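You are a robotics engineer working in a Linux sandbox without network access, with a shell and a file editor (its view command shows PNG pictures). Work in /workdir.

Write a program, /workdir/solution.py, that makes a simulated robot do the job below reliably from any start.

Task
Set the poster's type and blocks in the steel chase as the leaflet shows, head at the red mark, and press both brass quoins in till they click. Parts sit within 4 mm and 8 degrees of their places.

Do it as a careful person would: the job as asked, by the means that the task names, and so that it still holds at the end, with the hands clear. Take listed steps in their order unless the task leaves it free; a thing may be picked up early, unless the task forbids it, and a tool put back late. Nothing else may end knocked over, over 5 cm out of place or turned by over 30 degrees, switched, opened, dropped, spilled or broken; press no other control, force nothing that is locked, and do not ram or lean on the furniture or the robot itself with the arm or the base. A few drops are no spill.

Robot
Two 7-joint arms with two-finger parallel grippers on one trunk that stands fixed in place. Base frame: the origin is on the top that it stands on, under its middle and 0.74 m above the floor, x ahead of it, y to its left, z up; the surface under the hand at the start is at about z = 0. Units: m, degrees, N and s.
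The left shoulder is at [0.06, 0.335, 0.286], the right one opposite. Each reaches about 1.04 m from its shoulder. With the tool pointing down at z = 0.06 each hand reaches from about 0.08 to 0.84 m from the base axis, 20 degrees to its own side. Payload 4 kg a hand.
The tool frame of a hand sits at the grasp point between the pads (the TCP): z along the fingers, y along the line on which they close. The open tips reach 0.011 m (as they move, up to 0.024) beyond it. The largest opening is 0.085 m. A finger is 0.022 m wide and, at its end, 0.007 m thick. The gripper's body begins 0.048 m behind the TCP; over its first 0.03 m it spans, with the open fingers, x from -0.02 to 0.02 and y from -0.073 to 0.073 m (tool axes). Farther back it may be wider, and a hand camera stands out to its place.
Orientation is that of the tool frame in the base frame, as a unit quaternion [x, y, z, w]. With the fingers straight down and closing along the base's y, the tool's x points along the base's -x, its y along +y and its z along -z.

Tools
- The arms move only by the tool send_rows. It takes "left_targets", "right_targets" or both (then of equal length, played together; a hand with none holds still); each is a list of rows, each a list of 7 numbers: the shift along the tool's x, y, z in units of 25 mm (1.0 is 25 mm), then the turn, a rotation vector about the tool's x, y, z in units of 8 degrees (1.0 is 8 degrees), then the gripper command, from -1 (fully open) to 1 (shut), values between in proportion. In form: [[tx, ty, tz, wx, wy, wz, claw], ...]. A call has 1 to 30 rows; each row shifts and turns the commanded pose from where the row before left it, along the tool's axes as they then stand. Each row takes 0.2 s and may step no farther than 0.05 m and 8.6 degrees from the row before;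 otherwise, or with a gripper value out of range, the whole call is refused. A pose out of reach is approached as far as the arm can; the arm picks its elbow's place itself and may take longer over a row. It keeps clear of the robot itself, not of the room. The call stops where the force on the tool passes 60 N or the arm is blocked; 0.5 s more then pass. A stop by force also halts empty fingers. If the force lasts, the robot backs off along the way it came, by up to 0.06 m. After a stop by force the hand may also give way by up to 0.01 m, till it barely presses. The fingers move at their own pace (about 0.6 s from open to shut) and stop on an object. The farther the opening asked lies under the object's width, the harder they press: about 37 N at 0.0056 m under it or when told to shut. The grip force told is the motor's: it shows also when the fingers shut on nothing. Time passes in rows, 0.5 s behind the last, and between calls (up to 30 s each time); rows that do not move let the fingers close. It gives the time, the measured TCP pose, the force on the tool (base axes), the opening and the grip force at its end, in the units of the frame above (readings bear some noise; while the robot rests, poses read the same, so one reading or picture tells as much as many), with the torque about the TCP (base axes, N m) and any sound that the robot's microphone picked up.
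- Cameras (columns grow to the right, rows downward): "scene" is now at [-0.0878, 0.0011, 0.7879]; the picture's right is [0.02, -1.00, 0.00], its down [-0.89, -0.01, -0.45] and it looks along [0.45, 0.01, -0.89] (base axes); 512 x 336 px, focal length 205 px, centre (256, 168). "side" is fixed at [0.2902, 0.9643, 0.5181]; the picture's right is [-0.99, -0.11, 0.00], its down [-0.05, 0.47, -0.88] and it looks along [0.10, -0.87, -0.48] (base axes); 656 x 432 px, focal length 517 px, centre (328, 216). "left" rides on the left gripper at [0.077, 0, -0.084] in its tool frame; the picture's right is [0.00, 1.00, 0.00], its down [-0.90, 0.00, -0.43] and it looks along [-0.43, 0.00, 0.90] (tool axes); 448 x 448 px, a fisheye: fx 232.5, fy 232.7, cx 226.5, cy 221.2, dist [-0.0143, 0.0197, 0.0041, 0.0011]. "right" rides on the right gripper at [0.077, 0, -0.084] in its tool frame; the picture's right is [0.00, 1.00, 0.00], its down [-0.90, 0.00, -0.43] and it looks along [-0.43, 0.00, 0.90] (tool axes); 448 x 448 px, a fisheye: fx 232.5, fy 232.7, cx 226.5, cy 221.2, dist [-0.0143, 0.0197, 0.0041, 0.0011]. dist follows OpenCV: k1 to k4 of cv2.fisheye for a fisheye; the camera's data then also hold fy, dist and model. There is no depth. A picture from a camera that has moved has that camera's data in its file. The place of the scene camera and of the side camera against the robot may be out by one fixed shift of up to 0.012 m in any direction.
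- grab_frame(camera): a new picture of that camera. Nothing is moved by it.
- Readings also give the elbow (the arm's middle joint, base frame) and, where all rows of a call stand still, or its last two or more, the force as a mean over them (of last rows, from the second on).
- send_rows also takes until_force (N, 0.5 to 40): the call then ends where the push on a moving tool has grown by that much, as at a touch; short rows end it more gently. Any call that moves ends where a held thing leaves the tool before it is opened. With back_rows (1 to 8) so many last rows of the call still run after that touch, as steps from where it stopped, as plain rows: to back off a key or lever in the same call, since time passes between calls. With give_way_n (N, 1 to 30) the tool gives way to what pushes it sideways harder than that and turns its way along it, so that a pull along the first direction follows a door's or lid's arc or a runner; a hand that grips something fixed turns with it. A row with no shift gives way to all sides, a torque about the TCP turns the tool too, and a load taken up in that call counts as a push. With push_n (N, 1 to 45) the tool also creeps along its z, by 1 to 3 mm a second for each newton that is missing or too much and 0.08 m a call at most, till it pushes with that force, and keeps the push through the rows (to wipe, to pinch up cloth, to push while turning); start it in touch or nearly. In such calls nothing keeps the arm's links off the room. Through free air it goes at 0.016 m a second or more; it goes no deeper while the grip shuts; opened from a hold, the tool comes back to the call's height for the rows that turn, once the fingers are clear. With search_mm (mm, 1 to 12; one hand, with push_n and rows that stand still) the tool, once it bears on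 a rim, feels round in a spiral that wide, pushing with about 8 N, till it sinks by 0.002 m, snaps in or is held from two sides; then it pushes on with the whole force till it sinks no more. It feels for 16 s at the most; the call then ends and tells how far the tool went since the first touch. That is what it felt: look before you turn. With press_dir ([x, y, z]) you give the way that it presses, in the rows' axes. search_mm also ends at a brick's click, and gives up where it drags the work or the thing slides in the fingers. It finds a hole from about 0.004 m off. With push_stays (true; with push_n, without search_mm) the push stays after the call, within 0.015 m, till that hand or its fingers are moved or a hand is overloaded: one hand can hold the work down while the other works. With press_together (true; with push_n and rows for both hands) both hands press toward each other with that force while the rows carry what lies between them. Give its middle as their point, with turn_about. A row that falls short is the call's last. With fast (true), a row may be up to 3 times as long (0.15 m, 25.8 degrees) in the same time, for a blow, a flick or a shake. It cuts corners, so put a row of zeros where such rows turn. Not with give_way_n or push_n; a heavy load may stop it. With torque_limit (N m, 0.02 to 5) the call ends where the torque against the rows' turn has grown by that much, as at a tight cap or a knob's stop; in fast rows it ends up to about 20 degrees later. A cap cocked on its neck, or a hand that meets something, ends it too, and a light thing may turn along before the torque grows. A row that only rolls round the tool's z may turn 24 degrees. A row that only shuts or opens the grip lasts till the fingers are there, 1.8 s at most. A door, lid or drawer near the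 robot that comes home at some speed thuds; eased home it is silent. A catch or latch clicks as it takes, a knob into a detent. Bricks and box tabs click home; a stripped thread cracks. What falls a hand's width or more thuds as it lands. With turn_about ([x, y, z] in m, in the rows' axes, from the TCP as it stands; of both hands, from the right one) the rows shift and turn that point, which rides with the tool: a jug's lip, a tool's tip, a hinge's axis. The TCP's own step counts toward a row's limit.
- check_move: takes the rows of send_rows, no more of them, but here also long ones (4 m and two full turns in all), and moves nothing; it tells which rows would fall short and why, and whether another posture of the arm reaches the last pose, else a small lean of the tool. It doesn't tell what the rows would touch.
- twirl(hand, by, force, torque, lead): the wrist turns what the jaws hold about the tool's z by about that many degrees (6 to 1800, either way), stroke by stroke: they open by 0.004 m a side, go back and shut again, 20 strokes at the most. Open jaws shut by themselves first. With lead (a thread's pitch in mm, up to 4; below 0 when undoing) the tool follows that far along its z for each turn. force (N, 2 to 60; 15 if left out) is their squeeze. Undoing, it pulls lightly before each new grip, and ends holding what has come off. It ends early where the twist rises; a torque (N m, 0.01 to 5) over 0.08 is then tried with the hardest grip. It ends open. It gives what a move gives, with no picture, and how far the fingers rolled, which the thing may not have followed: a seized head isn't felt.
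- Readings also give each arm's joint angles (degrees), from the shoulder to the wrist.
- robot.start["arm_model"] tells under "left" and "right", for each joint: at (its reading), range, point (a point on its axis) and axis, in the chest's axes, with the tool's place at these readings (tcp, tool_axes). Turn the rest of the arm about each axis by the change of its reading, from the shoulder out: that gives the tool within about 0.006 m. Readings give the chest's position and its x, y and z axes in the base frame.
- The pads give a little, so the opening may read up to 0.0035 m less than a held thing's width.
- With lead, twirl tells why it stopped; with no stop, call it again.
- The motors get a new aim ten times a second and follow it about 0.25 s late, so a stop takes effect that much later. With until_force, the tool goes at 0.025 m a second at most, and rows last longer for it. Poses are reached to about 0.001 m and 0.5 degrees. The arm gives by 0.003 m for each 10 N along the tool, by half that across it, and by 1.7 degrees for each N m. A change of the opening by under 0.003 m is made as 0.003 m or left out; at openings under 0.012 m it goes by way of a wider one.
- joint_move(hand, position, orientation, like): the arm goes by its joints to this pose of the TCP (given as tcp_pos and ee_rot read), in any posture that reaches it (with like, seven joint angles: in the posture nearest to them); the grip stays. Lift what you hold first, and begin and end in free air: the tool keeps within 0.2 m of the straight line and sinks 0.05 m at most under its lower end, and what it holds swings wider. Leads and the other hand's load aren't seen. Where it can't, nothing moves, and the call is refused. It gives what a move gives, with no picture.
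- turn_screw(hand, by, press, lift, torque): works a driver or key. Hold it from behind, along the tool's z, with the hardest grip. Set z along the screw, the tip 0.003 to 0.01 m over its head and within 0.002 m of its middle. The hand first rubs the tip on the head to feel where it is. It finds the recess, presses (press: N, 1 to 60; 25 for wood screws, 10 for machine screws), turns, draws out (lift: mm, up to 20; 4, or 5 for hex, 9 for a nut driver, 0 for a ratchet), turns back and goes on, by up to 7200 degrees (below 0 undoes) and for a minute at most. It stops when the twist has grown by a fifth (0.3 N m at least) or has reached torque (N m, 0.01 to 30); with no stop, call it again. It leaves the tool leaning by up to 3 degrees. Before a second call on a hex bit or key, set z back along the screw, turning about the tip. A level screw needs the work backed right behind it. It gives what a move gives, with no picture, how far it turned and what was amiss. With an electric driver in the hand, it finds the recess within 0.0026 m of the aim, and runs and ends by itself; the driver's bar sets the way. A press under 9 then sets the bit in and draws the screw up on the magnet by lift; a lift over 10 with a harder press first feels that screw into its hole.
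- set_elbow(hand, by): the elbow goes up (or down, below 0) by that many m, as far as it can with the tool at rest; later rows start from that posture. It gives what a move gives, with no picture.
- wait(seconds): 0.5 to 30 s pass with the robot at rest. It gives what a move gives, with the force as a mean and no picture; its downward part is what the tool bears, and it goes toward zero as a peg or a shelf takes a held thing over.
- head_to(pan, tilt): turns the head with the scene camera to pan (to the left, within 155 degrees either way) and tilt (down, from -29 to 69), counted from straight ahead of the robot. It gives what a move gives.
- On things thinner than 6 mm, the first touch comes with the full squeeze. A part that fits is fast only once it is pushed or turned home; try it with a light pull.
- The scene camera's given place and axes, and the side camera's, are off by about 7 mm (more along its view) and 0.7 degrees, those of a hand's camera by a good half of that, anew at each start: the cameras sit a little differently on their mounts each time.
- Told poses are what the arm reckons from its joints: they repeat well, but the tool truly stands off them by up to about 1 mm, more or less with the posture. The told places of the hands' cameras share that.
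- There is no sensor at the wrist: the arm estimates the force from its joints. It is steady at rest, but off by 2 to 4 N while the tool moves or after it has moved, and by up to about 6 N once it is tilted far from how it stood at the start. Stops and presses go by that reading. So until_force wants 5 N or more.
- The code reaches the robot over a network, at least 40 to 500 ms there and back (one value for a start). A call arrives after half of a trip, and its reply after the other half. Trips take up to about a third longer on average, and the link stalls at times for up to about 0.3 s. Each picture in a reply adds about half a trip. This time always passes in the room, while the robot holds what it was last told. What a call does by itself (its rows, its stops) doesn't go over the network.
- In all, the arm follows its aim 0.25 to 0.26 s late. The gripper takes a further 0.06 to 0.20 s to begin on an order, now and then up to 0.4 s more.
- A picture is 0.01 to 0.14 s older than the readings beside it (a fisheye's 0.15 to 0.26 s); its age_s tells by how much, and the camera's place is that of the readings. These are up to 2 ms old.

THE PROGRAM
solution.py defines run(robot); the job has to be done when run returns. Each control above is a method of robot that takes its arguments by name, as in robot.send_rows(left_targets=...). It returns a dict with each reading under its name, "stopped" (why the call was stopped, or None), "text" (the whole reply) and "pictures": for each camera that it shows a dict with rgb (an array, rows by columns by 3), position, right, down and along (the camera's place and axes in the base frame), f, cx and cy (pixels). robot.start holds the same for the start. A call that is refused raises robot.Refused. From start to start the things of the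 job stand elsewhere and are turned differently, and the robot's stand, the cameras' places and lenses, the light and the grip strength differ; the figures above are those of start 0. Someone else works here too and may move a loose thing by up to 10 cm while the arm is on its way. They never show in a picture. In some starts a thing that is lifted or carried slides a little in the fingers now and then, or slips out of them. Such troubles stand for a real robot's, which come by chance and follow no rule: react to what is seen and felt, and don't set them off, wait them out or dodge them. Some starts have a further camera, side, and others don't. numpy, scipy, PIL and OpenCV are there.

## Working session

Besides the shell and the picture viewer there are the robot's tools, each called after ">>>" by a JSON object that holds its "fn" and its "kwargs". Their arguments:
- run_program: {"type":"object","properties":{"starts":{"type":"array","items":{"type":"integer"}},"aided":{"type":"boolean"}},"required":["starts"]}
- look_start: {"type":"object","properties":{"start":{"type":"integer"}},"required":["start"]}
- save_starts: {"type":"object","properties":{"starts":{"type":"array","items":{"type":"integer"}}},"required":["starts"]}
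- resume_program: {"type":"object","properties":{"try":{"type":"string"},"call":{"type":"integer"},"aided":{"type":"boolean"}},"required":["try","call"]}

Start 0 reads:
clock: 0.0
left_tcp_pos: [0.5036, 0.5214, 0.2779]
left_ee_rot: [-0.001, 1.0, 0.0, 0.0]
left_force: [0.0, 0.0, 0.0]
left_ft_torque: [0.0, 0.0, 0.0]
left_grip_width: 0.0853
left_finger_force: 0.1
left_joint angles: [-0.6, 27.5, 36.7, 80.4, -16.4, 77.5, -142.3]
left_elbow: [0.257, 0.3392, 0.6572]
right_tcp_pos: [0.3699, -0.0704, 0.3462]
right_ee_rot: [0.0, 1.0, 0.0, 0.0]
right_force: [0.0, 0.0, 0.0]
right_ft_torque: [0.0, 0.0, 0.0]
right_grip_width: 0.0853
right_finger_force: 0.1
right_joint angles: [28.7, 13.4, -14.4, 84.4, 3.3, 82.6, 136.8]
right_elbow: [0.1468, -0.289, 0.6959]
chest position: [0.0002, -0.0001, 0.2856]
chest axes: [[1.0, 0.0004, 0.0], [-0.0004, 1.0, 0.0], [0.0, 0.0, 1.0]]
head pan, tilt: [0.9, 63.1]
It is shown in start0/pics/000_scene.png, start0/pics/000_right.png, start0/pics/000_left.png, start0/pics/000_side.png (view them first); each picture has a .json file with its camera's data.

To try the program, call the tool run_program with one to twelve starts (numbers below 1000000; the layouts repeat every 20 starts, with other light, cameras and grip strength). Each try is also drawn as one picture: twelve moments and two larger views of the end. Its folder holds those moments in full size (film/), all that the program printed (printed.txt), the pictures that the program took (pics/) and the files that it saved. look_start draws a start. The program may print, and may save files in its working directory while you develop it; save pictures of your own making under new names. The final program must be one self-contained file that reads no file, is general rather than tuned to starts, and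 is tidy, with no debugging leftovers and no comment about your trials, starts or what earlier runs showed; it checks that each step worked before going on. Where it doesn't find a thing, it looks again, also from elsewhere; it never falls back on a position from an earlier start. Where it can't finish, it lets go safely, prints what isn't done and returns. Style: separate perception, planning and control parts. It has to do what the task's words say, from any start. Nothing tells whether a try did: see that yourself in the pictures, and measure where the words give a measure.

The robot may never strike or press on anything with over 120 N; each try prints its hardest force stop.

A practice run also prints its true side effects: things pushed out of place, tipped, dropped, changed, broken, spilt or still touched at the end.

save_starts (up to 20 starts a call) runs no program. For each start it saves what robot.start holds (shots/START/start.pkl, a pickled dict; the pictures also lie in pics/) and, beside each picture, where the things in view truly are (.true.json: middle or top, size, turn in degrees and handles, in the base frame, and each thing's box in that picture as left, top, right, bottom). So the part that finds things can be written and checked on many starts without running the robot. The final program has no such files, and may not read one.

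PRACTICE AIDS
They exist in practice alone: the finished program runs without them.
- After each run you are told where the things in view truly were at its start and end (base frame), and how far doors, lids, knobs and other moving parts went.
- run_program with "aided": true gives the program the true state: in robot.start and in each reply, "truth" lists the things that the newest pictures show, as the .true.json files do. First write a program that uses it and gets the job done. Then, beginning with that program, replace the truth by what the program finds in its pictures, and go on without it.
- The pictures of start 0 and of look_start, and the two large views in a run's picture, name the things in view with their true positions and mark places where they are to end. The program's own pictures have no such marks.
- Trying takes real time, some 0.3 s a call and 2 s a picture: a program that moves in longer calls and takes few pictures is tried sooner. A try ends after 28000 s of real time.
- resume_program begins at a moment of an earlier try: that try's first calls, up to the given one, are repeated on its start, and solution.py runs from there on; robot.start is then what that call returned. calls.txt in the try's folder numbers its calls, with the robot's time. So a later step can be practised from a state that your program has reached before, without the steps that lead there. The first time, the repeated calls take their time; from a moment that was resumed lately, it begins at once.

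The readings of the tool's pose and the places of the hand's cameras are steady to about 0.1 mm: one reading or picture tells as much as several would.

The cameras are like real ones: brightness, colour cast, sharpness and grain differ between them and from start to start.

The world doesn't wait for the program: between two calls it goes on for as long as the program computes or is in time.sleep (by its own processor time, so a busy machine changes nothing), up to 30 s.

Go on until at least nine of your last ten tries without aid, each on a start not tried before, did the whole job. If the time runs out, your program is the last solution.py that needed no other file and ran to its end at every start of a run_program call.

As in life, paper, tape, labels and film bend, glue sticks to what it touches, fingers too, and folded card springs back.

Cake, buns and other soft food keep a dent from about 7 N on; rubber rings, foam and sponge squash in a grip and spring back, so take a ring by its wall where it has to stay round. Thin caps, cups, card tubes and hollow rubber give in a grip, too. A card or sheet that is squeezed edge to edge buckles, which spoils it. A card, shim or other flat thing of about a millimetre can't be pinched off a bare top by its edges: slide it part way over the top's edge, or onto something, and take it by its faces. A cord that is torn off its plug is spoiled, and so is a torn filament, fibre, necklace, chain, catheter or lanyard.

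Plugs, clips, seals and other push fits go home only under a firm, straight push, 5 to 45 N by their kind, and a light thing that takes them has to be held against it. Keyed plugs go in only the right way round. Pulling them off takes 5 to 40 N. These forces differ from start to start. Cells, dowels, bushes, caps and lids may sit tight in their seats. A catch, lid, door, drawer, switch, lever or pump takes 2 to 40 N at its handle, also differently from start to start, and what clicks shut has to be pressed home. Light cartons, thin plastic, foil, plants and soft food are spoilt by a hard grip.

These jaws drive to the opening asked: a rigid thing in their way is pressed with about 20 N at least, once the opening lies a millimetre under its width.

```bash
cd /workdir; ls -laR . | head -60; cat start0/pics/*.json; nproc; python3 -c "import cv2, numpy, scipy; print(cv2.__version__, numpy.__version__, scipy.__version__)"
```

```text
.:
total 16
drwxr-xr-x  4 agent agent 4096 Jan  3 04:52 .
drwxr-xr-x 22 root  root  4096 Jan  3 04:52 ..
drwxr-xr-x  2 agent agent 4096 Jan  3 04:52 pics
drwxr-xr-x  3 agent agent 4096 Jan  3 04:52 start0

./pics:
total 8
drwxr-xr-x 2 agent agent 4096 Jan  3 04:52 .
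drwxr-xr-x 4 agent agent 4096 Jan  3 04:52 ..

./start0:
total 12
drwxr-xr-x 3 agent agent 4096 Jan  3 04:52 .
drwxr-xr-x 4 agent agent 4096 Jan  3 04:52 ..
drwxr-xr-x 2 agent agent 4096 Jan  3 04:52 pics

./start0/pics:
total 1332
drwxr-xr-x 2 agent agent   4096 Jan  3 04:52 .
drwxr-xr-x 3 agent agent   4096 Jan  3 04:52 ..
-rw-r--r-- 1 agent agent    270 Jan  1  1970 000_left.json
-rw-r--r-- 1 agent agent 328334 Jan  1  1970 000_left.png
-rw-r--r-- 1 agent agent    271 Jan  1  1970 000_right.json
-rw-r--r-- 1 agent agent 304623 Jan  1  1970 000_right.png
-rw-r--r-- 1 agent agent    199 Jan  1  1970 000_scene.json
-rw-r--r-- 1 agent agent 258112 Jan  1  1970 000_scene.png
-rw-r--r-- 1 agent agent    199 Jan  1  1970 000_side.json
-rw-r--r-- 1 agent agent 435996 Jan  1  1970 000_side.png
{"position": [0.4281, 0.5205, 0.3627], "right": [-0.0003, 1.0, -0.0007], "down": [0.903, 0.0006, 0.4295], "along": [0.4295, -0.0004, -0.903], "f": 232.5, "cx": 226.5, "cy": 221.2, "fy": 232.7, "dist": [-0.0143, 0.0197, 0.0041, 0.0011], "model": "fisheye", "age_s": 0.22}{"position": [0.2942, -0.0701, 0.4301], "right": [0.0011, 1.0, -0.0001], "down": [0.903, -0.001, 0.4296], "along": [0.4296, -0.0006, -0.903], "f": 232.5, "cx": 226.5, "cy": 221.2, "fy": 232.7, "dist": [-0.0143, 0.0197, 0.0041, 0.0011], "model": "fisheye", "age_s": 0.185}{"position": [-0.0878, 0.0011, 0.7879], "right": [0.0167, -0.9999, 0.0], "down": [-0.8915, -0.0149, -0.4527], "along": [0.4526, 0.0075, -0.8917], "f": 205.1, "cx": 256.0, "cy": 168.0, "age_s": 0.023}{"position": [0.2902, 0.9643, 0.5181], "right": [-0.9941, -0.1087, 0.0], "down": [-0.0516, 0.4724, -0.8799], "along": [0.0956, -0.8747, -0.4752], "f": 517.4, "cx": 328.0, "cy": 216.0, "age_s": 0.062}2
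4.12.0 2.3.5 1.16.1
```

View /workdir/start0/pics/000_scene.png

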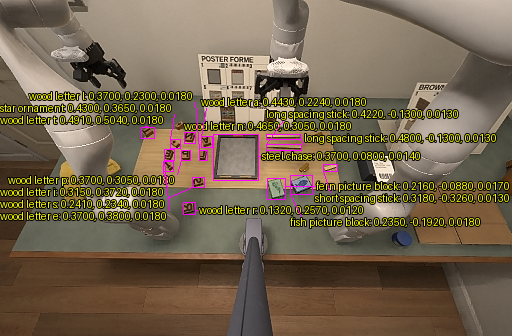

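View /workdir/start0/pics/000_right.png

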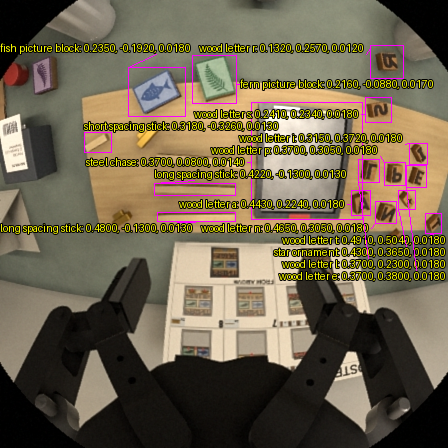

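View /workdir/start0/pics/000_left.png

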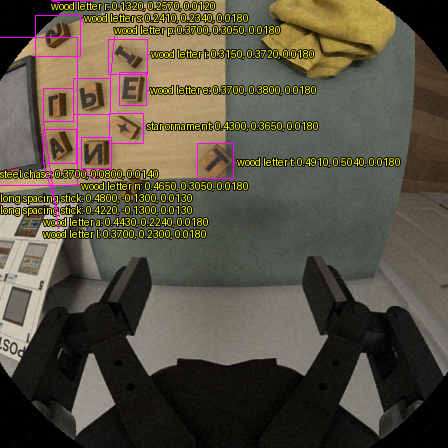

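View /workdir/start0/pics/000_side.png

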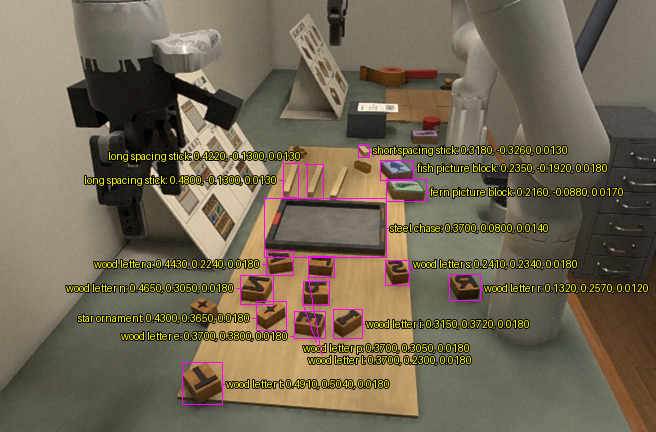

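>>> {"fn": "save_starts", "kwargs": {"starts": [0,1,2,3,4,5,6,7,8,9,10,11,12,13,14,15,16,17,18,19]}}

```text
shots/0: start.pkl, pics/000_scene.true.json, pics/000_right.true.json, pics/000_left.true.json, pics/000_side.true.json
shots/1: start.pkl, pics/000_scene.true.json, pics/000_right.true.json, pics/000_left.true.json, pics/000_side.true.json
shots/2: start.pkl, pics/000_scene.true.json, pics/000_right.true.json, pics/000_left.true.json, pics/000_side.true.json
shots/3: start.pkl, pics/000_scene.true.json, pics/000_right.true.json, pics/000_left.true.json, pics/000_side.true.json
shots/4: start.pkl, pics/000_scene.true.json, pics/000_right.true.json, pics/000_left.true.json, pics/000_side.true.json
shots/5: start.pkl, pics/000_scene.true.json, pics/000_right.true.json, pics/000_left.true.json, pics/000_side.true.json
shots/6: start.pkl, pics/000_scene.true.json, pics/000_right.true.json, pics/000_left.true.json, pics/000_side.true.json
shots/7: start.pkl, pics/000_scene.true.json, pics/000_right.true.json, pics/000_left.true.json, pics/000_side.true.json
shots/8: start.pkl, pics/000_scene.true.json, pics/000_right.true.json, pics/000_left.true.json, pics/000_side.true.json
shots/9: start.pkl, pics/000_scene.true.json, pics/000_right.true.json, pics/000_left.true.json, pics/000_side.true.json
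shots/10: start.pkl, pics/000_scene.true.json, pics/000_right.true.json, pics/000_left.true.json, pics/000_side.true.json
shots/11: start.pkl, pics/000_scene.true.json, pics/000_right.true.json, pics/000_left.true.json, pics/000_side.true.json
shots/12: start.pkl, pics/000_scene.true.json, pics/000_right.true.json, pics/000_left.true.json, pics/000_side.true.json
shots/13: start.pkl, pics/000_scene.true.json, pics/000_right.true.json, pics/000_left.true.json, pics/000_side.true.json
shots/14: start.pkl, pics/000_scene.true.json, pics/000_right.true.json, pics/000_left.true.json, pics/000_side.true.json
shots/15: start.pkl, pics/000_scene.true.json, pics/000_right.true.json, pics/000_left.true.json, pics/000_side.true.json
shots/16: start.pkl, pics/000_scene.true.json, pics/000_right.true.json, pics/000_left.true.json, pics/000_side.true.json
shots/17: start.pkl, pics/000_scene.true.json, pics/000_right.true.json, pics/000_left.true.json, pics/000_side.true.json
shots/18: start.pkl, pics/000_scene.true.json, pics/000_right.true.json, pics/000_left.true.json, pics/000_side.true.json
shots/19: start.pkl, pics/000_scene.true.json, pics/000_right.true.json, pics/000_left.true.json, pics/000_side.true.json
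```

>>> {"fn": "look_start", "kwargs": {"start": 0}}

```text
clock: 0.0
left_tcp_pos: [0.5036, 0.5214, 0.2779]
left_ee_rot: [-0.001, 1.0, 0.0, 0.0]
left_force: [0.0, 0.0, 0.0]
left_ft_torque: [0.0, 0.0, 0.0]
left_grip_width: 0.0853
left_finger_force: 0.1
left_joint angles: [-0.6, 27.5, 36.7, 80.4, -16.4, 77.5, -142.3]
left_elbow: [0.257, 0.3392, 0.6572]
right_tcp_pos: [0.3699, -0.0704, 0.3462]
right_ee_rot: [0.0, 1.0, 0.0, 0.0]
right_force: [0.0, 0.0, 0.0]
right_ft_torque: [0.0, 0.0, 0.0]
right_grip_width: 0.0853
right_finger_force: 0.1
right_joint angles: [28.7, 13.4, -14.4, 84.4, 3.3, 82.6, 136.8]
right_elbow: [0.1468, -0.289, 0.6959]
chest position: [0.0002, -0.0001, 0.2856]
chest axes: [[1.0, 0.0004, 0.0], [-0.0004, 1.0, 0.0], [0.0, 0.0, 1.0]]
head pan, tilt: [0.9, 63.1]
pictures: runs/002_start0/pics/000_scene.png, runs/002_start0/pics/000_right.png, runs/002_start0/pics/000_left.png, runs/002_start0/pics/000_side.png
```

```bash
cd /workdir; ls -la shots/0 shots/0/pics; cat shots/0/pics/000_scene.true.json; echo; python3 -c "
import pickle
s=pickle.load(open('shots/0/start.pkl','rb'))
for k,v in s.items():
    if k=='pictures':
        for c,p in v.items(): print(c,{a:(b if a!='rgb' else b.shape) for a,b in p.items()})
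    else: print(k,repr(v))
"
```

```text
shots/0:
total 2528
drwxr-xr-x  3 agent agent    4096 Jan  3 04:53 .
drwxr-xr-x 22 agent agent    4096 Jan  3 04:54 ..
drwxr-xr-x  2 agent agent    4096 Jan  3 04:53 pics
-rw-r--r--  1 agent agent 2575796 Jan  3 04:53 start.pkl

shots/0/pics:
total 1296
drwxr-xr-x 2 agent agent   4096 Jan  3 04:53 .
drwxr-xr-x 3 agent agent   4096 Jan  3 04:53 ..
-rw-r--r-- 1 agent agent    270 Jan  1  1970 000_left.json
-rw-r--r-- 1 agent agent 325707 Jan  1  1970 000_left.png
-rw-r--r-- 1 agent agent   2723 Jan  1  1970 000_left.true.json
-rw-r--r-- 1 agent agent    271 Jan  1  1970 000_right.json
-rw-r--r-- 1 agent agent 284137 Jan  1  1970 000_right.png
-rw-r--r-- 1 agent agent   2825 Jan  1  1970 000_right.true.json
-rw-r--r-- 1 agent agent    199 Jan  1  1970 000_scene.json
-rw-r--r-- 1 agent agent 240671 Jan  1  1970 000_scene.png
-rw-r--r-- 1 agent agent   2831 Jan  1  1970 000_scene.true.json
-rw-r--r-- 1 agent agent    199 Jan  1  1970 000_side.json
-rw-r--r-- 1 agent agent 426691 Jan  1  1970 000_side.png
-rw-r--r-- 1 agent agent   2831 Jan  1  1970 000_side.true.json
{"time_s": 0.0, "things": [{"name": "steel chase", "centre": [0.37, 0.08, 0.014], "size": [0.185, 0.221, 0.016], "yaw": -90.0, "tilt": 0, "foot_top_z": [0.006, 0.022], "box": [213, 134, 258, 180]}, {"name": "wood letter p", "centre": [0.37, 0.305, 0.018], "size": [0.032, 0.04, 0.023], "yaw": -84.0, "tilt": 0, "foot_top_z": [0.006, 0.029], "box": [181, 150, 190, 160]}, {"name": "wood letter r", "centre": [0.132, 0.257, 0.012], "size": [0.035, 0.04, 0.023], "yaw": -167.0, "tilt": 0, "foot_top_z": [0.0, 0.023], "box": [183, 202, 195, 214]}, {"name": "wood letter i", "centre": [0.315, 0.372, 0.018], "size": [0.019, 0.04, 0.023], "yaw": -41.0, "tilt": 0, "foot_top_z": [0.006,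 0.029], "box": [163, 161, 173, 171]}, {"name": "wood letter n", "centre": [0.465, 0.305, 0.018], "size": [0.039, 0.04, 0.023], "yaw": -97.0, "tilt": 0, "foot_top_z": [0.006, 0.029], "box": [184, 132, 195, 143]}, {"name": "wood letter t", "centre": [0.491, 0.504, 0.018], "size": [0.034, 0.04, 0.023], "yaw": 44.0, "tilt": 0, "foot_top_z": [0.006, 0.029], "box": [141, 127, 154, 138]}, {"name": "long spacing stick", "centre": [0.48, -0.13, 0.013], "size": [0.159, 0.014, 0.014], "yaw": -89.0, "tilt": 0, "foot_top_z": [0.006, 0.02], "box": [266, 134, 300, 139]}, {"name": "fern picture block", "centre": [0.216, -0.088, 0.017], "size": [0.072, 0.054, 0.023], "yaw": -164.0, "tilt": 8, "foot_top_z": [0.0, 0.035], "box": [267, 178, 285, 199]}, {"name": "short spacing stick", "centre": [0.318, -0.326, 0.013], "size": [0.015, 0.054, 0.014], "yaw": -160.0, "tilt": 0, "foot_top_z": [0.006, 0.02], "box": [323, 164, 337, 171]}, {"name": "fish picture block", "centre": [0.235, -0.192, 0.018], "size": [0.072, 0.054, 0.023], "yaw": 113.0, "tilt": 0, "foot_top_z": [0.006, 0.029], "box": [290, 175, 312, 194]}, {"name": "long spacing stick", "centre": [0.422, -0.13, 0.013], "size": [0.159, 0.014, 0.014], "yaw": -92.0, "tilt": 0, "foot_top_z": [0.006, 0.02], "box": [266, 144, 301, 150]}, {"name": "star ornament", "centre": [0.43, 0.365, 0.018], "size": [0.021, 0.04, 0.023], "yaw": -36.0, "tilt": 0, "foot_top_z": [0.006, 0.029], "box": [170, 139, 180, 148]}, {"name": "wood letter s", "centre": [0.241, 0.234, 0.018], "size": [0.028, 0.04, 0.023], "yaw": -164.0, "tilt": 0, "foot_top_z": [0.006, 0.029], "box": [192, 177, 204, 187]}, {"name": "wood letter a", "centre": [0.443, 0.224, 0.018], "size": [0.036, 0.04, 0.023], "yaw": 111.0, "tilt": 0, "foot_top_z": [0.006, 0.029], "box": [201, 136, 212,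 147]}, {"name": "wood letter l", "centre": [0.37, 0.23, 0.018], "size": [0.025, 0.04, 0.023], "yaw": -93.0, "tilt": 0, "foot_top_z": [0.006, 0.029], "box": [199, 150, 207, 160]}, {"name": "wood letter e", "centre": [0.37, 0.38, 0.018], "size": [0.026, 0.04, 0.023], "yaw": -99.0, "tilt": 0, "foot_top_z": [0.006, 0.029], "box": [164, 149, 174, 160]}]}
stopped None
text 'clock: 0.0\nleft_tcp_pos: [0.5036, 0.5214, 0.2779]\nleft_ee_rot: [-0.001, 1.0, 0.0, 0.0]\nleft_force: [0.0, 0.0, 0.0]\nleft_ft_torque: [0.0, 0.0, 0.0]\nleft_grip_width: 0.0853\nleft_finger_force: 0.1\nleft_joint angles: [-0.6, 27.5, 36.7, 80.4, -16.4, 77.5, -142.3]\nleft_elbow: [0.257, 0.3392, 0.6572]\nright_tcp_pos: [0.3699, -0.0704, 0.3462]\nright_ee_rot: [0.0, 1.0, 0.0, 0.0]\nright_force: [0.0, 0.0, 0.0]\nright_ft_torque: [0.0, 0.0, 0.0]\nright_grip_width: 0.0853\nright_finger_force: 0.1\nright_joint angles: [28.7, 13.4, -14.4, 84.4, 3.3, 82.6, 136.8]\nright_elbow: [0.1468, -0.289, 0.6959]\nchest position: [0.0002, -0.0001, 0.2856]\nchest axes: [[1.0, 0.0004, 0.0], [-0.0004, 1.0, 0.0], [0.0, 0.0, 1.0]]\nhead pan, tilt: [0.9, 63.1]'
clock 0.0
left_tcp_pos [0.5036, 0.5214, 0.2779]
left_ee_rot [-0.001, 1.0, 0.0, 0.0]
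left_force [0.0, 0.0, 0.0]
left_ft_torque [0.0, 0.0, 0.0]
left_grip_width 0.0853
left_finger_force 0.1
left_joint angles [-0.6, 27.5, 36.7, 80.4, -16.4, 77.5, -142.3]
left_elbow [0.257, 0.3392, 0.6572]
right_tcp_pos [0.3699, -0.0704, 0.3462]
right_ee_rot [0.0, 1.0, 0.0, 0.0]
right_force [0.0, 0.0, 0.0]
right_ft_torque [0.0, 0.0, 0.0]
right_grip_width 0.0853
right_finger_force 0.1
right_joint angles [28.7, 13.4, -14.4, 84.4, 3.3, 82.6, 136.8]
right_elbow [0.1468, -0.289, 0.6959]
chest position [0.0002, -0.0001, 0.2856]
chest axes [[1.0, 0.0004, 0.0], [-0.0004, 1.0, 0.0], [0.0, 0.0, 1.0]]
head pan, tilt [0.9, 63.1]
scene {'position': array([-0.0878,  0.0011,  0.7879]), 'right': array([ 0.0167, -0.9999,  0.    ]), 'down': array([-0.8915, -0.0149, -0.4527]), 'along': array([ 0.4526,  0.0075, -0.8917]), 'f': 205.1, 'cx': 256.0, 'cy': 168.0, 'age_s': 0.023, 'rgb': (336, 512, 3)}
right {'position': array([ 0.2942, -0.0701,  0.4301]), 'right': array([ 1.1e-03,  1.0e+00, -1.0e-04]), 'down': array([ 0.903 , -0.001 ,  0.4296]), 'along': array([ 4.296e-01, -6.000e-04, -9.030e-01]), 'f': 232.5, 'cx': 226.5, 'cy': 221.2, 'fy': 232.7, 'dist': array([-0.0143,  0.0197,  0.0041,  0.0011]), 'model': 'fisheye', 'age_s': 0.185, 'rgb': (448, 448, 3)}
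left {'position': array([0.4281, 0.5205, 0.3627]), 'right': array([-3.e-04,  1.e+00, -7.e-04]), 'down': array([9.030e-01, 6.000e-04, 4.295e-01]), 'along': array([ 4.295e-01, -4.000e-04, -9.030e-01]), 'f': 232.5, 'cx': 226.5, 'cy': 221.2, 'fy': 232.7, 'dist': array([-0.0143,  0.0197,  0.0041,  0.0011]), 'model': 'fisheye', 'age_s': 0.22, 'rgb': (448, 448, 3)}
side {'position': array([0.2902, 0.9643, 0.5181]), 'right': array([-0.9941, -0.1087,  0.    ]), 'down': array([-0.0516,  0.4724, -0.8799]), 'along': array([ 0.0956, -0.8747, -0.4752]), 'f': 517.4, 'cx': 328.0, 'cy': 216.0, 'age_s': 0.062, 'rgb': (432, 656, 3)}
arm_model {'left': {'at': [-0.6, 27.49, 36.72, 80.38, -16.42, 77.48, -142.3], 'range': [[-175.0, 175.0], [-126.0, 126.0], [-175.0, 175.0], [2.0, 145.0], [-175.0, 175.0], [-117.0, 117.0], [-175.0, 175.0]], 'point': [[0.06, 0.33, -0.1283], [0.0599, 0.3354, 0.0], [0.157, 0.3428, 0.1867], [0.2575, 0.3387, 0.3715], [0.4219, 0.4582, 0.3246], [0.5037, 0.5214, 0.3017], [0.5039, 0.5213, 0.1342]], 'axis': [[0.0, 0.0, -1.0], [-0.0106, 0.9999, 0.0], [0.4616, 0.0049, 0.8871], [-0.5388, 0.796, 0.276], [0.772, 0.5976, -0.2166], [-0.6121, 0.7908, 0.0], [0.0001, 0.0001, -1.0]], 'slides': [False, False, False, False, False, False, False], 'tcp': [0.5039, 0.5213, -0.0078], 'tool_axes': [[-1.0, -0.0007, -0.0001], [-0.0007, 1.0, 0.0001], [0.0001, 0.0001, -1.0]]}, 'right': {'at': [28.71, 13.4, -14.39, 84.38, 3.32, 82.62, 136.79], 'range': [[-175.0, 175.0], [-126.0, 126.0], [-175.0, 175.0], [2.0, 145.0], [-175.0, 175.0], [-117.0, 117.0], [-175.0, 175.0]], 'point': [[0.06, -0.33, -0.1283], [0.0626, -0.3347, 0.0], [0.1084, -0.3169, 0.2047], [0.1469, -0.2888, 0.4097], [0.2933, -0.1427, 0.3834], [0.3699, -0.0707, 0.3698], [0.3698, -0.0705, 0.2023]], 'axis': [[0.0, 0.0, 1.0], [-0.4804, 0.877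, 0.0], [-0.2033, -0.1114, -0.9728], [-0.6774, 0.7334, 0.0576], [-0.7235, -0.6783, 0.1281], [-0.684, 0.7295, 0.0001], [-0.0002, -0.0003, 1.0]], 'slides': [False, False, False, False, False, False, False], 'tcp': [0.3698, -0.0705, 0.0603], 'tool_axes': [[-1.0, 0.0009, -0.0002], [0.0009, 1.0, 0.0003], [0.0002, 0.0003, -1.0]]}}
```

```bash
cd /workdir; cat > dump_truth.py <<'E'
import json,glob,pickle
for s in range(20):
    seen={}
    for f in sorted(glob.glob(f'shots/{s}/pics/*.true.json')):
        d=json.load(open(f))
        extra=[k for k in d if k not in('time_s','things')]
        if extra: print(extra)
        for t in d['things']:
            seen[(t['name'],tuple(t.get('centre',[])))]=t
    st=pickle.load(open(f'shots/{s}/start.pkl','rb'))
    print('== start',s, st['left_tcp_pos'],st['right_tcp_pos'],list(st['pictures']), st['chest position'])
    for k in sorted(seen):
        t=dict(seen[k]); t.pop('box')
        print('  ',*t.values())
E
python3 dump_truth.py | head -150
```

```text
== start 0 [0.5036, 0.5214, 0.2779] [0.3699, -0.0704, 0.3462] ['scene', 'right', 'left', 'side'] [0.0002, -0.0001, 0.2856]
   fern picture block [0.216, -0.088, 0.017] [0.072, 0.054, 0.023] -164.0 8 [0.0, 0.035]
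   fish picture block [0.235, -0.192, 0.018] [0.072, 0.054, 0.023] 113.0 0 [0.006, 0.029]
   long spacing stick [0.422, -0.13, 0.013] [0.159, 0.014, 0.014] -92.0 0 [0.006, 0.02]
   long spacing stick [0.48, -0.13, 0.013] [0.159, 0.014, 0.014] -89.0 0 [0.006, 0.02]
   short spacing stick [0.318, -0.326, 0.013] [0.015, 0.054, 0.014] -160.0 0 [0.006, 0.02]
   star ornament [0.43, 0.365, 0.018] [0.021, 0.04, 0.023] -36.0 0 [0.006, 0.029]
   steel chase [0.37, 0.08, 0.014] [0.185, 0.221, 0.016] -90.0 0 [0.006, 0.022]
   wood letter a [0.443, 0.224, 0.018] [0.036, 0.04, 0.023] 111.0 0 [0.006, 0.029]
   wood letter e [0.37, 0.38, 0.018] [0.026, 0.04, 0.023] -99.0 0 [0.006, 0.029]
   wood letter i [0.315, 0.372, 0.018] [0.019, 0.04, 0.023] -41.0 0 [0.006, 0.029]
   wood letter l [0.37, 0.23, 0.018] [0.025, 0.04, 0.023] -93.0 0 [0.006, 0.029]
   wood letter n [0.465, 0.305, 0.018] [0.039, 0.04, 0.023] -97.0 0 [0.006, 0.029]
   wood letter p [0.37, 0.305, 0.018] [0.032, 0.04, 0.023] -84.0 0 [0.006, 0.029]
   wood letter r [0.132, 0.257, 0.012] [0.035, 0.04, 0.023] -167.0 0 [0.0, 0.023]
   wood letter s [0.241, 0.234, 0.018] [0.028, 0.04, 0.023] -164.0 0 [0.006, 0.029]
   wood letter t [0.491, 0.504, 0.018] [0.034, 0.04, 0.023] 44.0 0 [0.006, 0.029]
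== start 1 [0.5172, 0.2981, 0.275] [0.4519, -0.0846, 0.3197] ['scene', 'right', 'left', 'side'] [0.0001, -0.0, 0.2857]
   fern picture block [0.281, -0.141, 0.018] [0.072, 0.054, 0.023] -87.0 0 [0.006, 0.029]
   fish picture block [0.294, -0.278, 0.018] [0.072, 0.054, 0.023] -112.0 0 [0.006, 0.029]
   long spacing stick [0.423, -0.181, 0.013] [0.159, 0.014, 0.014] -92.0 0 [0.006, 0.02]
   long spacing stick [0.481, -0.181, 0.013] [0.159, 0.014, 0.014] -89.0 0 [0.006, 0.02]
   short spacing stick [0.263, -0.375, 0.013] [0.015, 0.054, 0.014] -168.0 0 [0.006, 0.02]
   star ornament [0.382, 0.34, 0.018] [0.021, 0.04, 0.023] -142.0 0 [0.006, 0.029]
   steel chase [0.371, 0.029, 0.014] [0.185, 0.221, 0.016] -90.0 0 [0.006, 0.022]
   wood letter a [0.505, 0.173, 0.018] [0.036, 0.04, 0.023] -22.0 0 [0.006, 0.029]
   wood letter e [0.41, 0.423, 0.018] [0.026, 0.04, 0.023] 27.0 0 [0.006, 0.029]
   wood letter i [0.216, 0.351, 0.017] [0.019, 0.04, 0.023] -77.0 15 [0.0, 0.034]
   wood letter l [0.424, 0.186, 0.018] [0.025, 0.04, 0.023] -101.0 0 [0.006, 0.029]
   wood letter n [0.505, 0.243, 0.018] [0.039, 0.04, 0.023] -19.0 0 [0.006, 0.029]
   wood letter p [0.371, 0.254, 0.018] [0.032, 0.04, 0.023] -84.0 0 [0.006, 0.029]
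   wood letter r [0.316, 0.233, 0.018] [0.035, 0.04, 0.023] 10.0 0 [0.006, 0.029]
   wood letter s [0.286, 0.161, 0.018] [0.028, 0.04, 0.023] -69.0 0 [0.006, 0.029]
   wood letter t [0.495, 0.465, 0.018] [0.034, 0.04, 0.023] 101.0 0 [0.006, 0.029]
== start 2 [0.4446, 0.3133, 0.3101] [0.4504, -0.0932, 0.2797] ['scene', 'right', 'left', 'side'] [0.0, -0.0, 0.2858]
   fern picture block [0.28, -0.19, 0.018] [0.072, 0.054, 0.023] -87.0 0 [0.006, 0.029]
   fish picture block [0.229, -0.325, 0.018] [0.072, 0.054, 0.023] 135.0 0 [0.006, 0.029]
   long spacing stick [0.422, -0.23, 0.013] [0.159, 0.014, 0.014] -92.0 0 [0.006, 0.02]
   long spacing stick [0.48, -0.23, 0.013] [0.159, 0.014, 0.014] -89.0 0 [0.006, 0.02]
   short spacing stick [0.25, -0.423, 0.013] [0.015, 0.054, 0.014] -131.0 0 [0.006, 0.02]
   star ornament [0.568, 0.373, 0.012] [0.021, 0.04, 0.023] 168.0 0 [0.0, 0.023]
   steel chase [0.37, -0.02, 0.014] [0.185, 0.221, 0.016] -90.0 0 [0.006, 0.022]
   wood letter a [0.424, 0.114, 0.018] [0.036, 0.04, 0.023] 89.0 0 [0.006, 0.029]
   wood letter e [0.39, 0.296, 0.018] [0.026, 0.04, 0.023] -59.0 0 [0.006, 0.029]
   wood letter i [0.12, 0.118, 0.012] [0.019, 0.04, 0.023] 55.0 0 [0.0, 0.023]
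   wood letter l [0.37, 0.13, 0.018] [0.025, 0.04, 0.023] -93.0 0 [0.006, 0.029]
   wood letter n [0.496, 0.197, 0.018] [0.039, 0.04, 0.023] -45.0 0 [0.006, 0.029]
   wood letter p [0.37, 0.205, 0.018] [0.032, 0.04, 0.023] -84.0 0 [0.006, 0.029]
   wood letter r [0.312, 0.222, 0.018] [0.035, 0.04, 0.023] -94.0 0 [0.006, 0.029]
   wood letter s [0.257, 0.165, 0.018] [0.028, 0.04, 0.023] -129.0 0 [0.006, 0.029]
   wood letter t [0.508, 0.324, 0.018] [0.034, 0.04, 0.023] -96.0 0 [0.006, 0.029]
== start 3 [0.4588, 0.4271, 0.2881] [0.376, 0.0084, 0.2867] ['scene', 'right', 'left', 'side'] [0.0, 0.0001, 0.2857]
   fern picture block [0.28, -0.09, 0.018] [0.072, 0.054, 0.023] -87.0 0 [0.006, 0.029]
   fish picture block [0.293, -0.179, 0.018] [0.072, 0.054, 0.023] 173.0 0 [0.006, 0.029]
   long spacing stick [0.422, -0.13, 0.013] [0.159, 0.014, 0.014] -92.0 0 [0.006, 0.02]
   long spacing stick [0.48, -0.13, 0.013] [0.159, 0.014, 0.014] -89.0 0 [0.006, 0.02]
   short spacing stick [0.225, -0.299, 0.013] [0.015, 0.054, 0.014] 42.0 0 [0.006, 0.02]
   star ornament [0.534, 0.463, 0.015] [0.021, 0.04, 0.023] 135.0 11 [0.0, 0.031]
   steel chase [0.37, 0.08, 0.014] [0.185, 0.221, 0.016] -90.0 0 [0.006, 0.022]
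   wood letter a [0.478, 0.224, 0.018] [0.036, 0.04, 0.023] 145.0 0 [0.006, 0.029]
   wood letter e [0.408, 0.426, 0.018] [0.026, 0.04, 0.023] 66.0 0 [0.006, 0.029]
   wood letter i [0.301, 0.417, 0.018] [0.019, 0.04, 0.023] -13.0 0 [0.006, 0.029]
   wood letter l [0.409, 0.208, 0.018] [0.025, 0.04, 0.023] 3.0 0 [0.006, 0.029]
   wood letter n [0.462, 0.292, 0.018] [0.039, 0.04, 0.023] 120.0 0 [0.006, 0.029]
   wood letter p [0.37, 0.305, 0.018] [0.032, 0.04, 0.023] -84.0 0 [0.006, 0.029]Traceback (most recent call last):
  File "/workdir/dump_truth.py", line 13, in <module>
    t=dict(seen[k]); t.pop('box')
                     ~~~~~^^^^^^^
KeyError: 'box'
```

```bash
cd /workdir; mkdir -p v; python3 -c "
import cv2,numpy as np
for k in range(5):
    ims=[cv2.imread(f'shots/{s}/pics/000_scene.png')[30:270,90:430] for s in range(4*k,4*k+4)]
    ims=[cv2.resize(i,None,fx=2.5,fy=2.5,interpolation=cv2.INTER_CUBIC) for i in ims]
    cv2.imwrite(f'v/scene{k}.png',np.vstack([np.hstack(ims[:2]),np.hstack(ims[2:])]))
"
```

```text
(no output)
```

View /workdir/v/scene0.png

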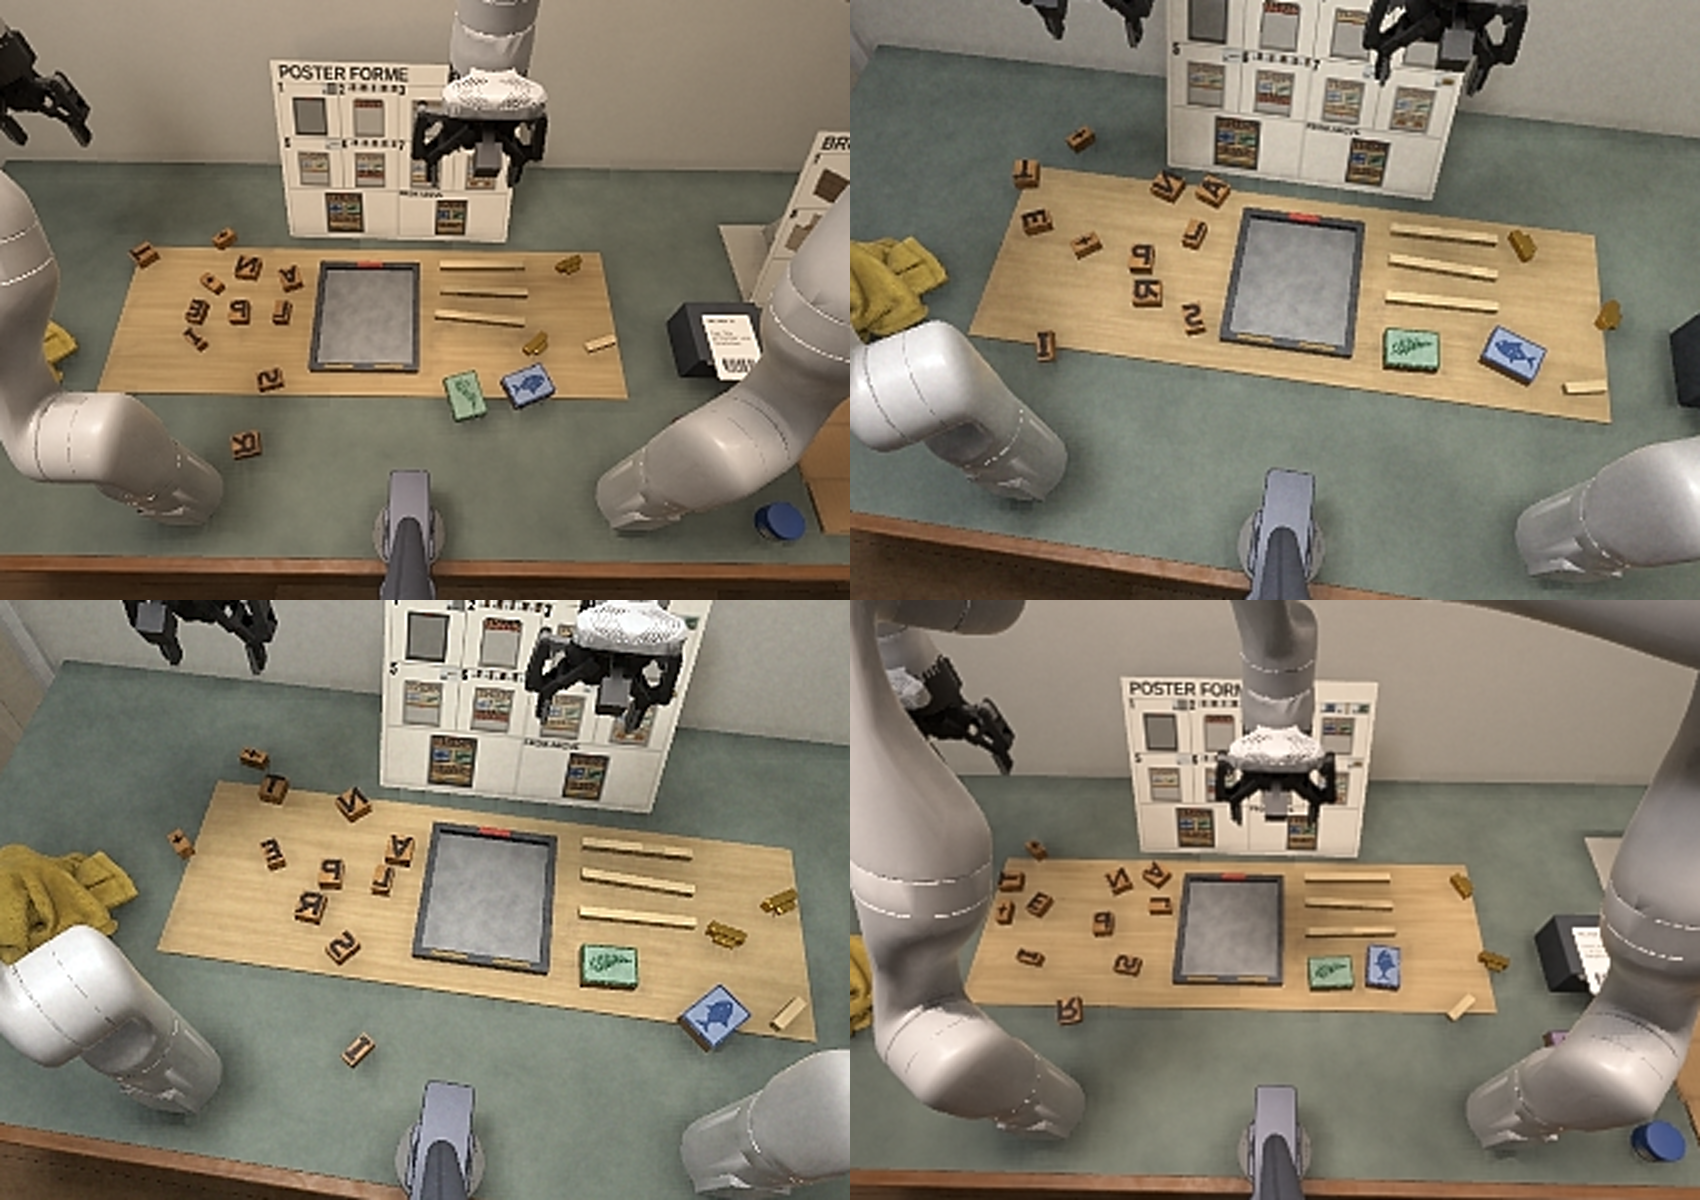

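```bash
cd /workdir; cat > dump_truth.py <<'E'
import json,glob,pickle
for s in range(20):
    seen={}
    for f in sorted(glob.glob(f'shots/{s}/pics/*.true.json')):
        d=json.load(open(f))
        extra=[k for k in d if k not in('time_s','things')]
        if extra: print(extra)
        for t in d['things']:
            seen[(t['name'],tuple(t.get('centre',[])))]=t
    st=pickle.load(open(f'shots/{s}/start.pkl','rb'))
    print('== start',s, 'side' in st['pictures'],end=' ')
    for k in sorted(seen):
        t=seen[k]
        n=t['name'].replace('wood letter ','').split()[0]
        c=t['centre']
        print(f"{n}({c[0]*1000:.0f},{c[1]*1000:.0f},{t['yaw']:.0f}{' T%d'%t['tilt'] if t['tilt'] else ''})",end=' ')
    print()
E
python3 dump_truth.py
```

```text
== start 0 True fern(216,-88,-164 T8) fish(235,-192,113) long(422,-130,-92) long(480,-130,-89) short(318,-326,-160) star(430,365,-36) steel(370,80,-90) a(443,224,111) e(370,380,-99) i(315,372,-41) l(370,230,-93) n(465,305,-97) p(370,305,-84) r(132,257,-167) s(241,234,-164) t(491,504,44) 
== start 1 True fern(281,-141,-87) fish(294,-278,-112) long(423,-181,-92) long(481,-181,-89) short(263,-375,-168) star(382,340,-142) steel(371,29,-90) a(505,173,-22) e(410,423,27) i(216,351,-77 T15) l(424,186,-101) n(505,243,-19) p(371,254,-84) r(316,233,10) s(286,161,-69) t(495,465,101) 
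== start 2 True fern(280,-190,-87) fish(229,-325,135) long(422,-230,-92) long(480,-230,-89) short(250,-423,-131) star(568,373,168) steel(370,-20,-90) a(424,114,89) e(390,296,-59) i(120,118,55) l(370,130,-93) n(496,197,-45) p(370,205,-84) r(312,222,-94) s(257,165,-129) t(508,324,-96) 
== start 3 True fern(280,-90,-87) fish(293,-179,173) long(422,-130,-92) long(480,-130,-89) short(225,-299,42) star(534,463,135 T11) steel(370,80,-90) a(478,224,145) e(408,426,66) i(301,417,-13) l(409,208,3) n(462,292,120) p(370,305,-84) r(207,332,101 T11) s(290,250,170) t(458,491,5) 
== start 4 True fern(184,-147,13) fish(202,-276,131) long(375,-164,104) long(430,-180,-89) short(462,-293,179) star(434,476,24 T14) steel(320,30,-90) a(453,196,102) e(336,364,84) i(203,353,-52) l(310,202,22) n(415,255,-97) p(363,225,-179) r(202,297,3) s(225,180,-83) t(525,440,42) 
== start 5 True fern(248,-190,65) fish(248,-309,-111) long(422,-230,-92) long(480,-230,-89) short(398,-354,167) star(551,377,-4 T90) steel(370,-20,-90) a(449,130,115) e(394,302,-62) i(329,288,-66) l(386,129,164) n(465,205,-97) p(370,205,-84) r(209,268,167 T12) s(300,157,96) t(564,470,-26) 
== start 6 True fern(243,-187,-14) fish(236,-286,54) long(422,-230,-92) long(480,-230,-89) short(532,-287,-52 T10) star(401,406,61) steel(370,-20,-90) a(465,130,-86) e(384,296,125) i(183,353,-11) l(370,130,-93) n(465,205,-97) p(382,193,11) r(248,193,170) s(307,136,-106) t(482,425,-145 T13) 
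== start 7 True fern(289,-323,178) fish(280,-405,-87) long(422,-330,-92) long(480,-330,-89) short(343,-551,-146) star(568,203,33) steel(385,-137,-87) a(449,39,-113) e(370,180,-99) i(239,203,-121) l(370,30,-93) n(465,105,-97) p(381,89,-40) r(291,133,3) s(228,23,9) t(514,325,-58 T13) 
== start 8 True fern(272,-74,33) fish(256,-196,-177) long(422,-130,-92) long(501,-104,86) short(389,-349,30) star(411,517,-18) steel(370,80,-90) a(465,230,-86) e(422,396,-103) i(275,418,-23) l(370,230,-93) n(465,305,-97) p(370,305,-84) r(204,376,25 T9) s(230,240,-78) t(564,477,20) 
== start 9 True fern(235,-96,-161) fish(209,-254,-77 T8) long(422,-130,-92) long(508,-76,-91) short(483,-245,-161) star(580,442,-98) steel(370,80,-90) a(465,230,-86) e(397,403,-38) i(281,424,-7) l(393,218,102) n(465,305,-97) p(370,305,-84) r(255,297,-12) s(117,205,90) t(490,528,124 T12) 
== start 10 True fern(202,-219,-115) fish(251,-363,-119) long(372,-280,-92) long(430,-280,-89) short(160,-396,-40 T11) star(365,298,-158) steel(320,-70,-90) a(415,80,-86) e(367,233,-38) i(297,281,-135) l(343,93,-36) n(415,155,-97) p(320,155,-84) r(251,176,111) s(138,88,95) t(426,339,-130) 
== start 11 True fern(218,-278,2 T10) fish(243,-412,172) long(422,-330,-92) long(501,-340,76) short(252,-547,176) star(558,149,-137) steel(370,-120,-90) a(476,15,-27) e(411,159,9) i(351,252,-43) l(370,30,-93) n(485,78,-173) p(387,92,50) r(320,107,64) s(296,36,-161) t(487,342,137 T8) 
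== start 12 True fern(180,-222,90) fish(199,-428,-127) long(372,-280,-92) long(430,-280,-89) short(313,-384,98) star(326,301,-101) steel(320,-70,-90) a(397,62,179) e(359,225,171) i(186,243,107) l(320,80,-93) n(415,155,-97) p(358,144,169) r(259,146,-157) s(93,80,-113) t(465,314,148) 
== start 13 True fern(231,-158,-134) fish(222,-256,10) long(422,-180,-92) long(491,-156,68) short(289,-403,19) star(539,346,-7) steel(370,30,-90) a(465,180,-86) e(370,330,-99) i(293,364,-169) l(370,180,-93) n(465,255,-97) p(370,255,-84) r(207,201,-41 T10) s(297,165,-166) t(443,386,93) 
== start 14 True fern(247,-164,-162) fish(217,-283,-2) long(372,-180,-92) long(430,-180,-89) short(298,-426,-5 T8) star(515,456,-29) steel(320,30,-90) a(415,180,-86) e(339,366,-76) i(186,384,-9) l(315,160,150) n(446,242,-179) p(370,242,5) r(259,237,-50) s(73,182,-29) t(446,474,-32 T13) 
== start 15 True fern(230,-136,129) fish(229,-231,162) long(422,-180,-92) long(507,-170,78) short(274,-412,16 T12) star(545,439,-12 T90) steel(370,30,-90) a(428,201,94) e(407,349,168) i(225,406,-28) l(370,180,-93) n(465,255,-97) p(370,255,-84) r(93,182,-128) s(210,196,-170 T15) t(432,479,-156 T11) 
== start 16 True fern(240,-216,-18) fish(296,-348,-38) long(422,-230,-92) long(511,-165,88) short(383,-388,-113) star(407,339,-125) steel(370,-20,-90) a(465,130,-86) e(370,280,-99) i(204,308,-175 T90) l(387,116,-42) n(431,203,-30) p(370,205,-84) r(172,224,-171) s(166,155,-54) t(487,338,126) 
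== start 17 True fern(280,-190,-87) fish(236,-292,-18) long(422,-230,-92) long(480,-230,-89) short(243,-395,-28) star(495,360,47) steel(370,-20,-90) a(465,130,-86) e(401,297,76) i(211,316,88 T14) l(395,103,-101) n(492,205,-95) p(405,190,65) r(254,232,-15) s(251,163,-42) t(429,428,-160 T12) 
== start 18 True fern(235,-280,104) fish(294,-417,-102) long(425,-342,81) long(480,-330,-89) short(507,-563,126 T16) star(393,331,21 T12) steel(370,-120,-90) a(482,34,-59) e(370,180,-99) i(271,236,151) l(370,30,-93) n(465,105,-97) p(405,85,40) r(122,21,164) s(275,30,-83) t(467,298,110) 
== start 19 True fern(289,-124,-57) fish(222,-253,98) long(422,-180,-92) long(480,-180,-89) short(211,-340,-57 T10) star(455,353,-57) steel(370,30,-90) a(475,183,-71) e(393,369,26) i(67,212,151) l(388,178,156) n(465,255,-97) p(392,240,13) r(309,263,-30) s(297,199,-110) t(468,460,39) 
```

```bash
cd /workdir; python3 -c "
import cv2,numpy as np
ims=[cv2.imread(f'shots/{s}/pics/000_scene.png')[60:250,70:450] for s in range(4,20)]
ims=[cv2.resize(i,None,fx=1.3,fy=1.3,interpolation=cv2.INTER_CUBIC) for i in ims]
cv2.imwrite(f'v/scene_all.png',np.vstack([np.hstack(ims[4*k:4*k+4]) for k in range(4)]))
"
```

```text
(no output)
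```

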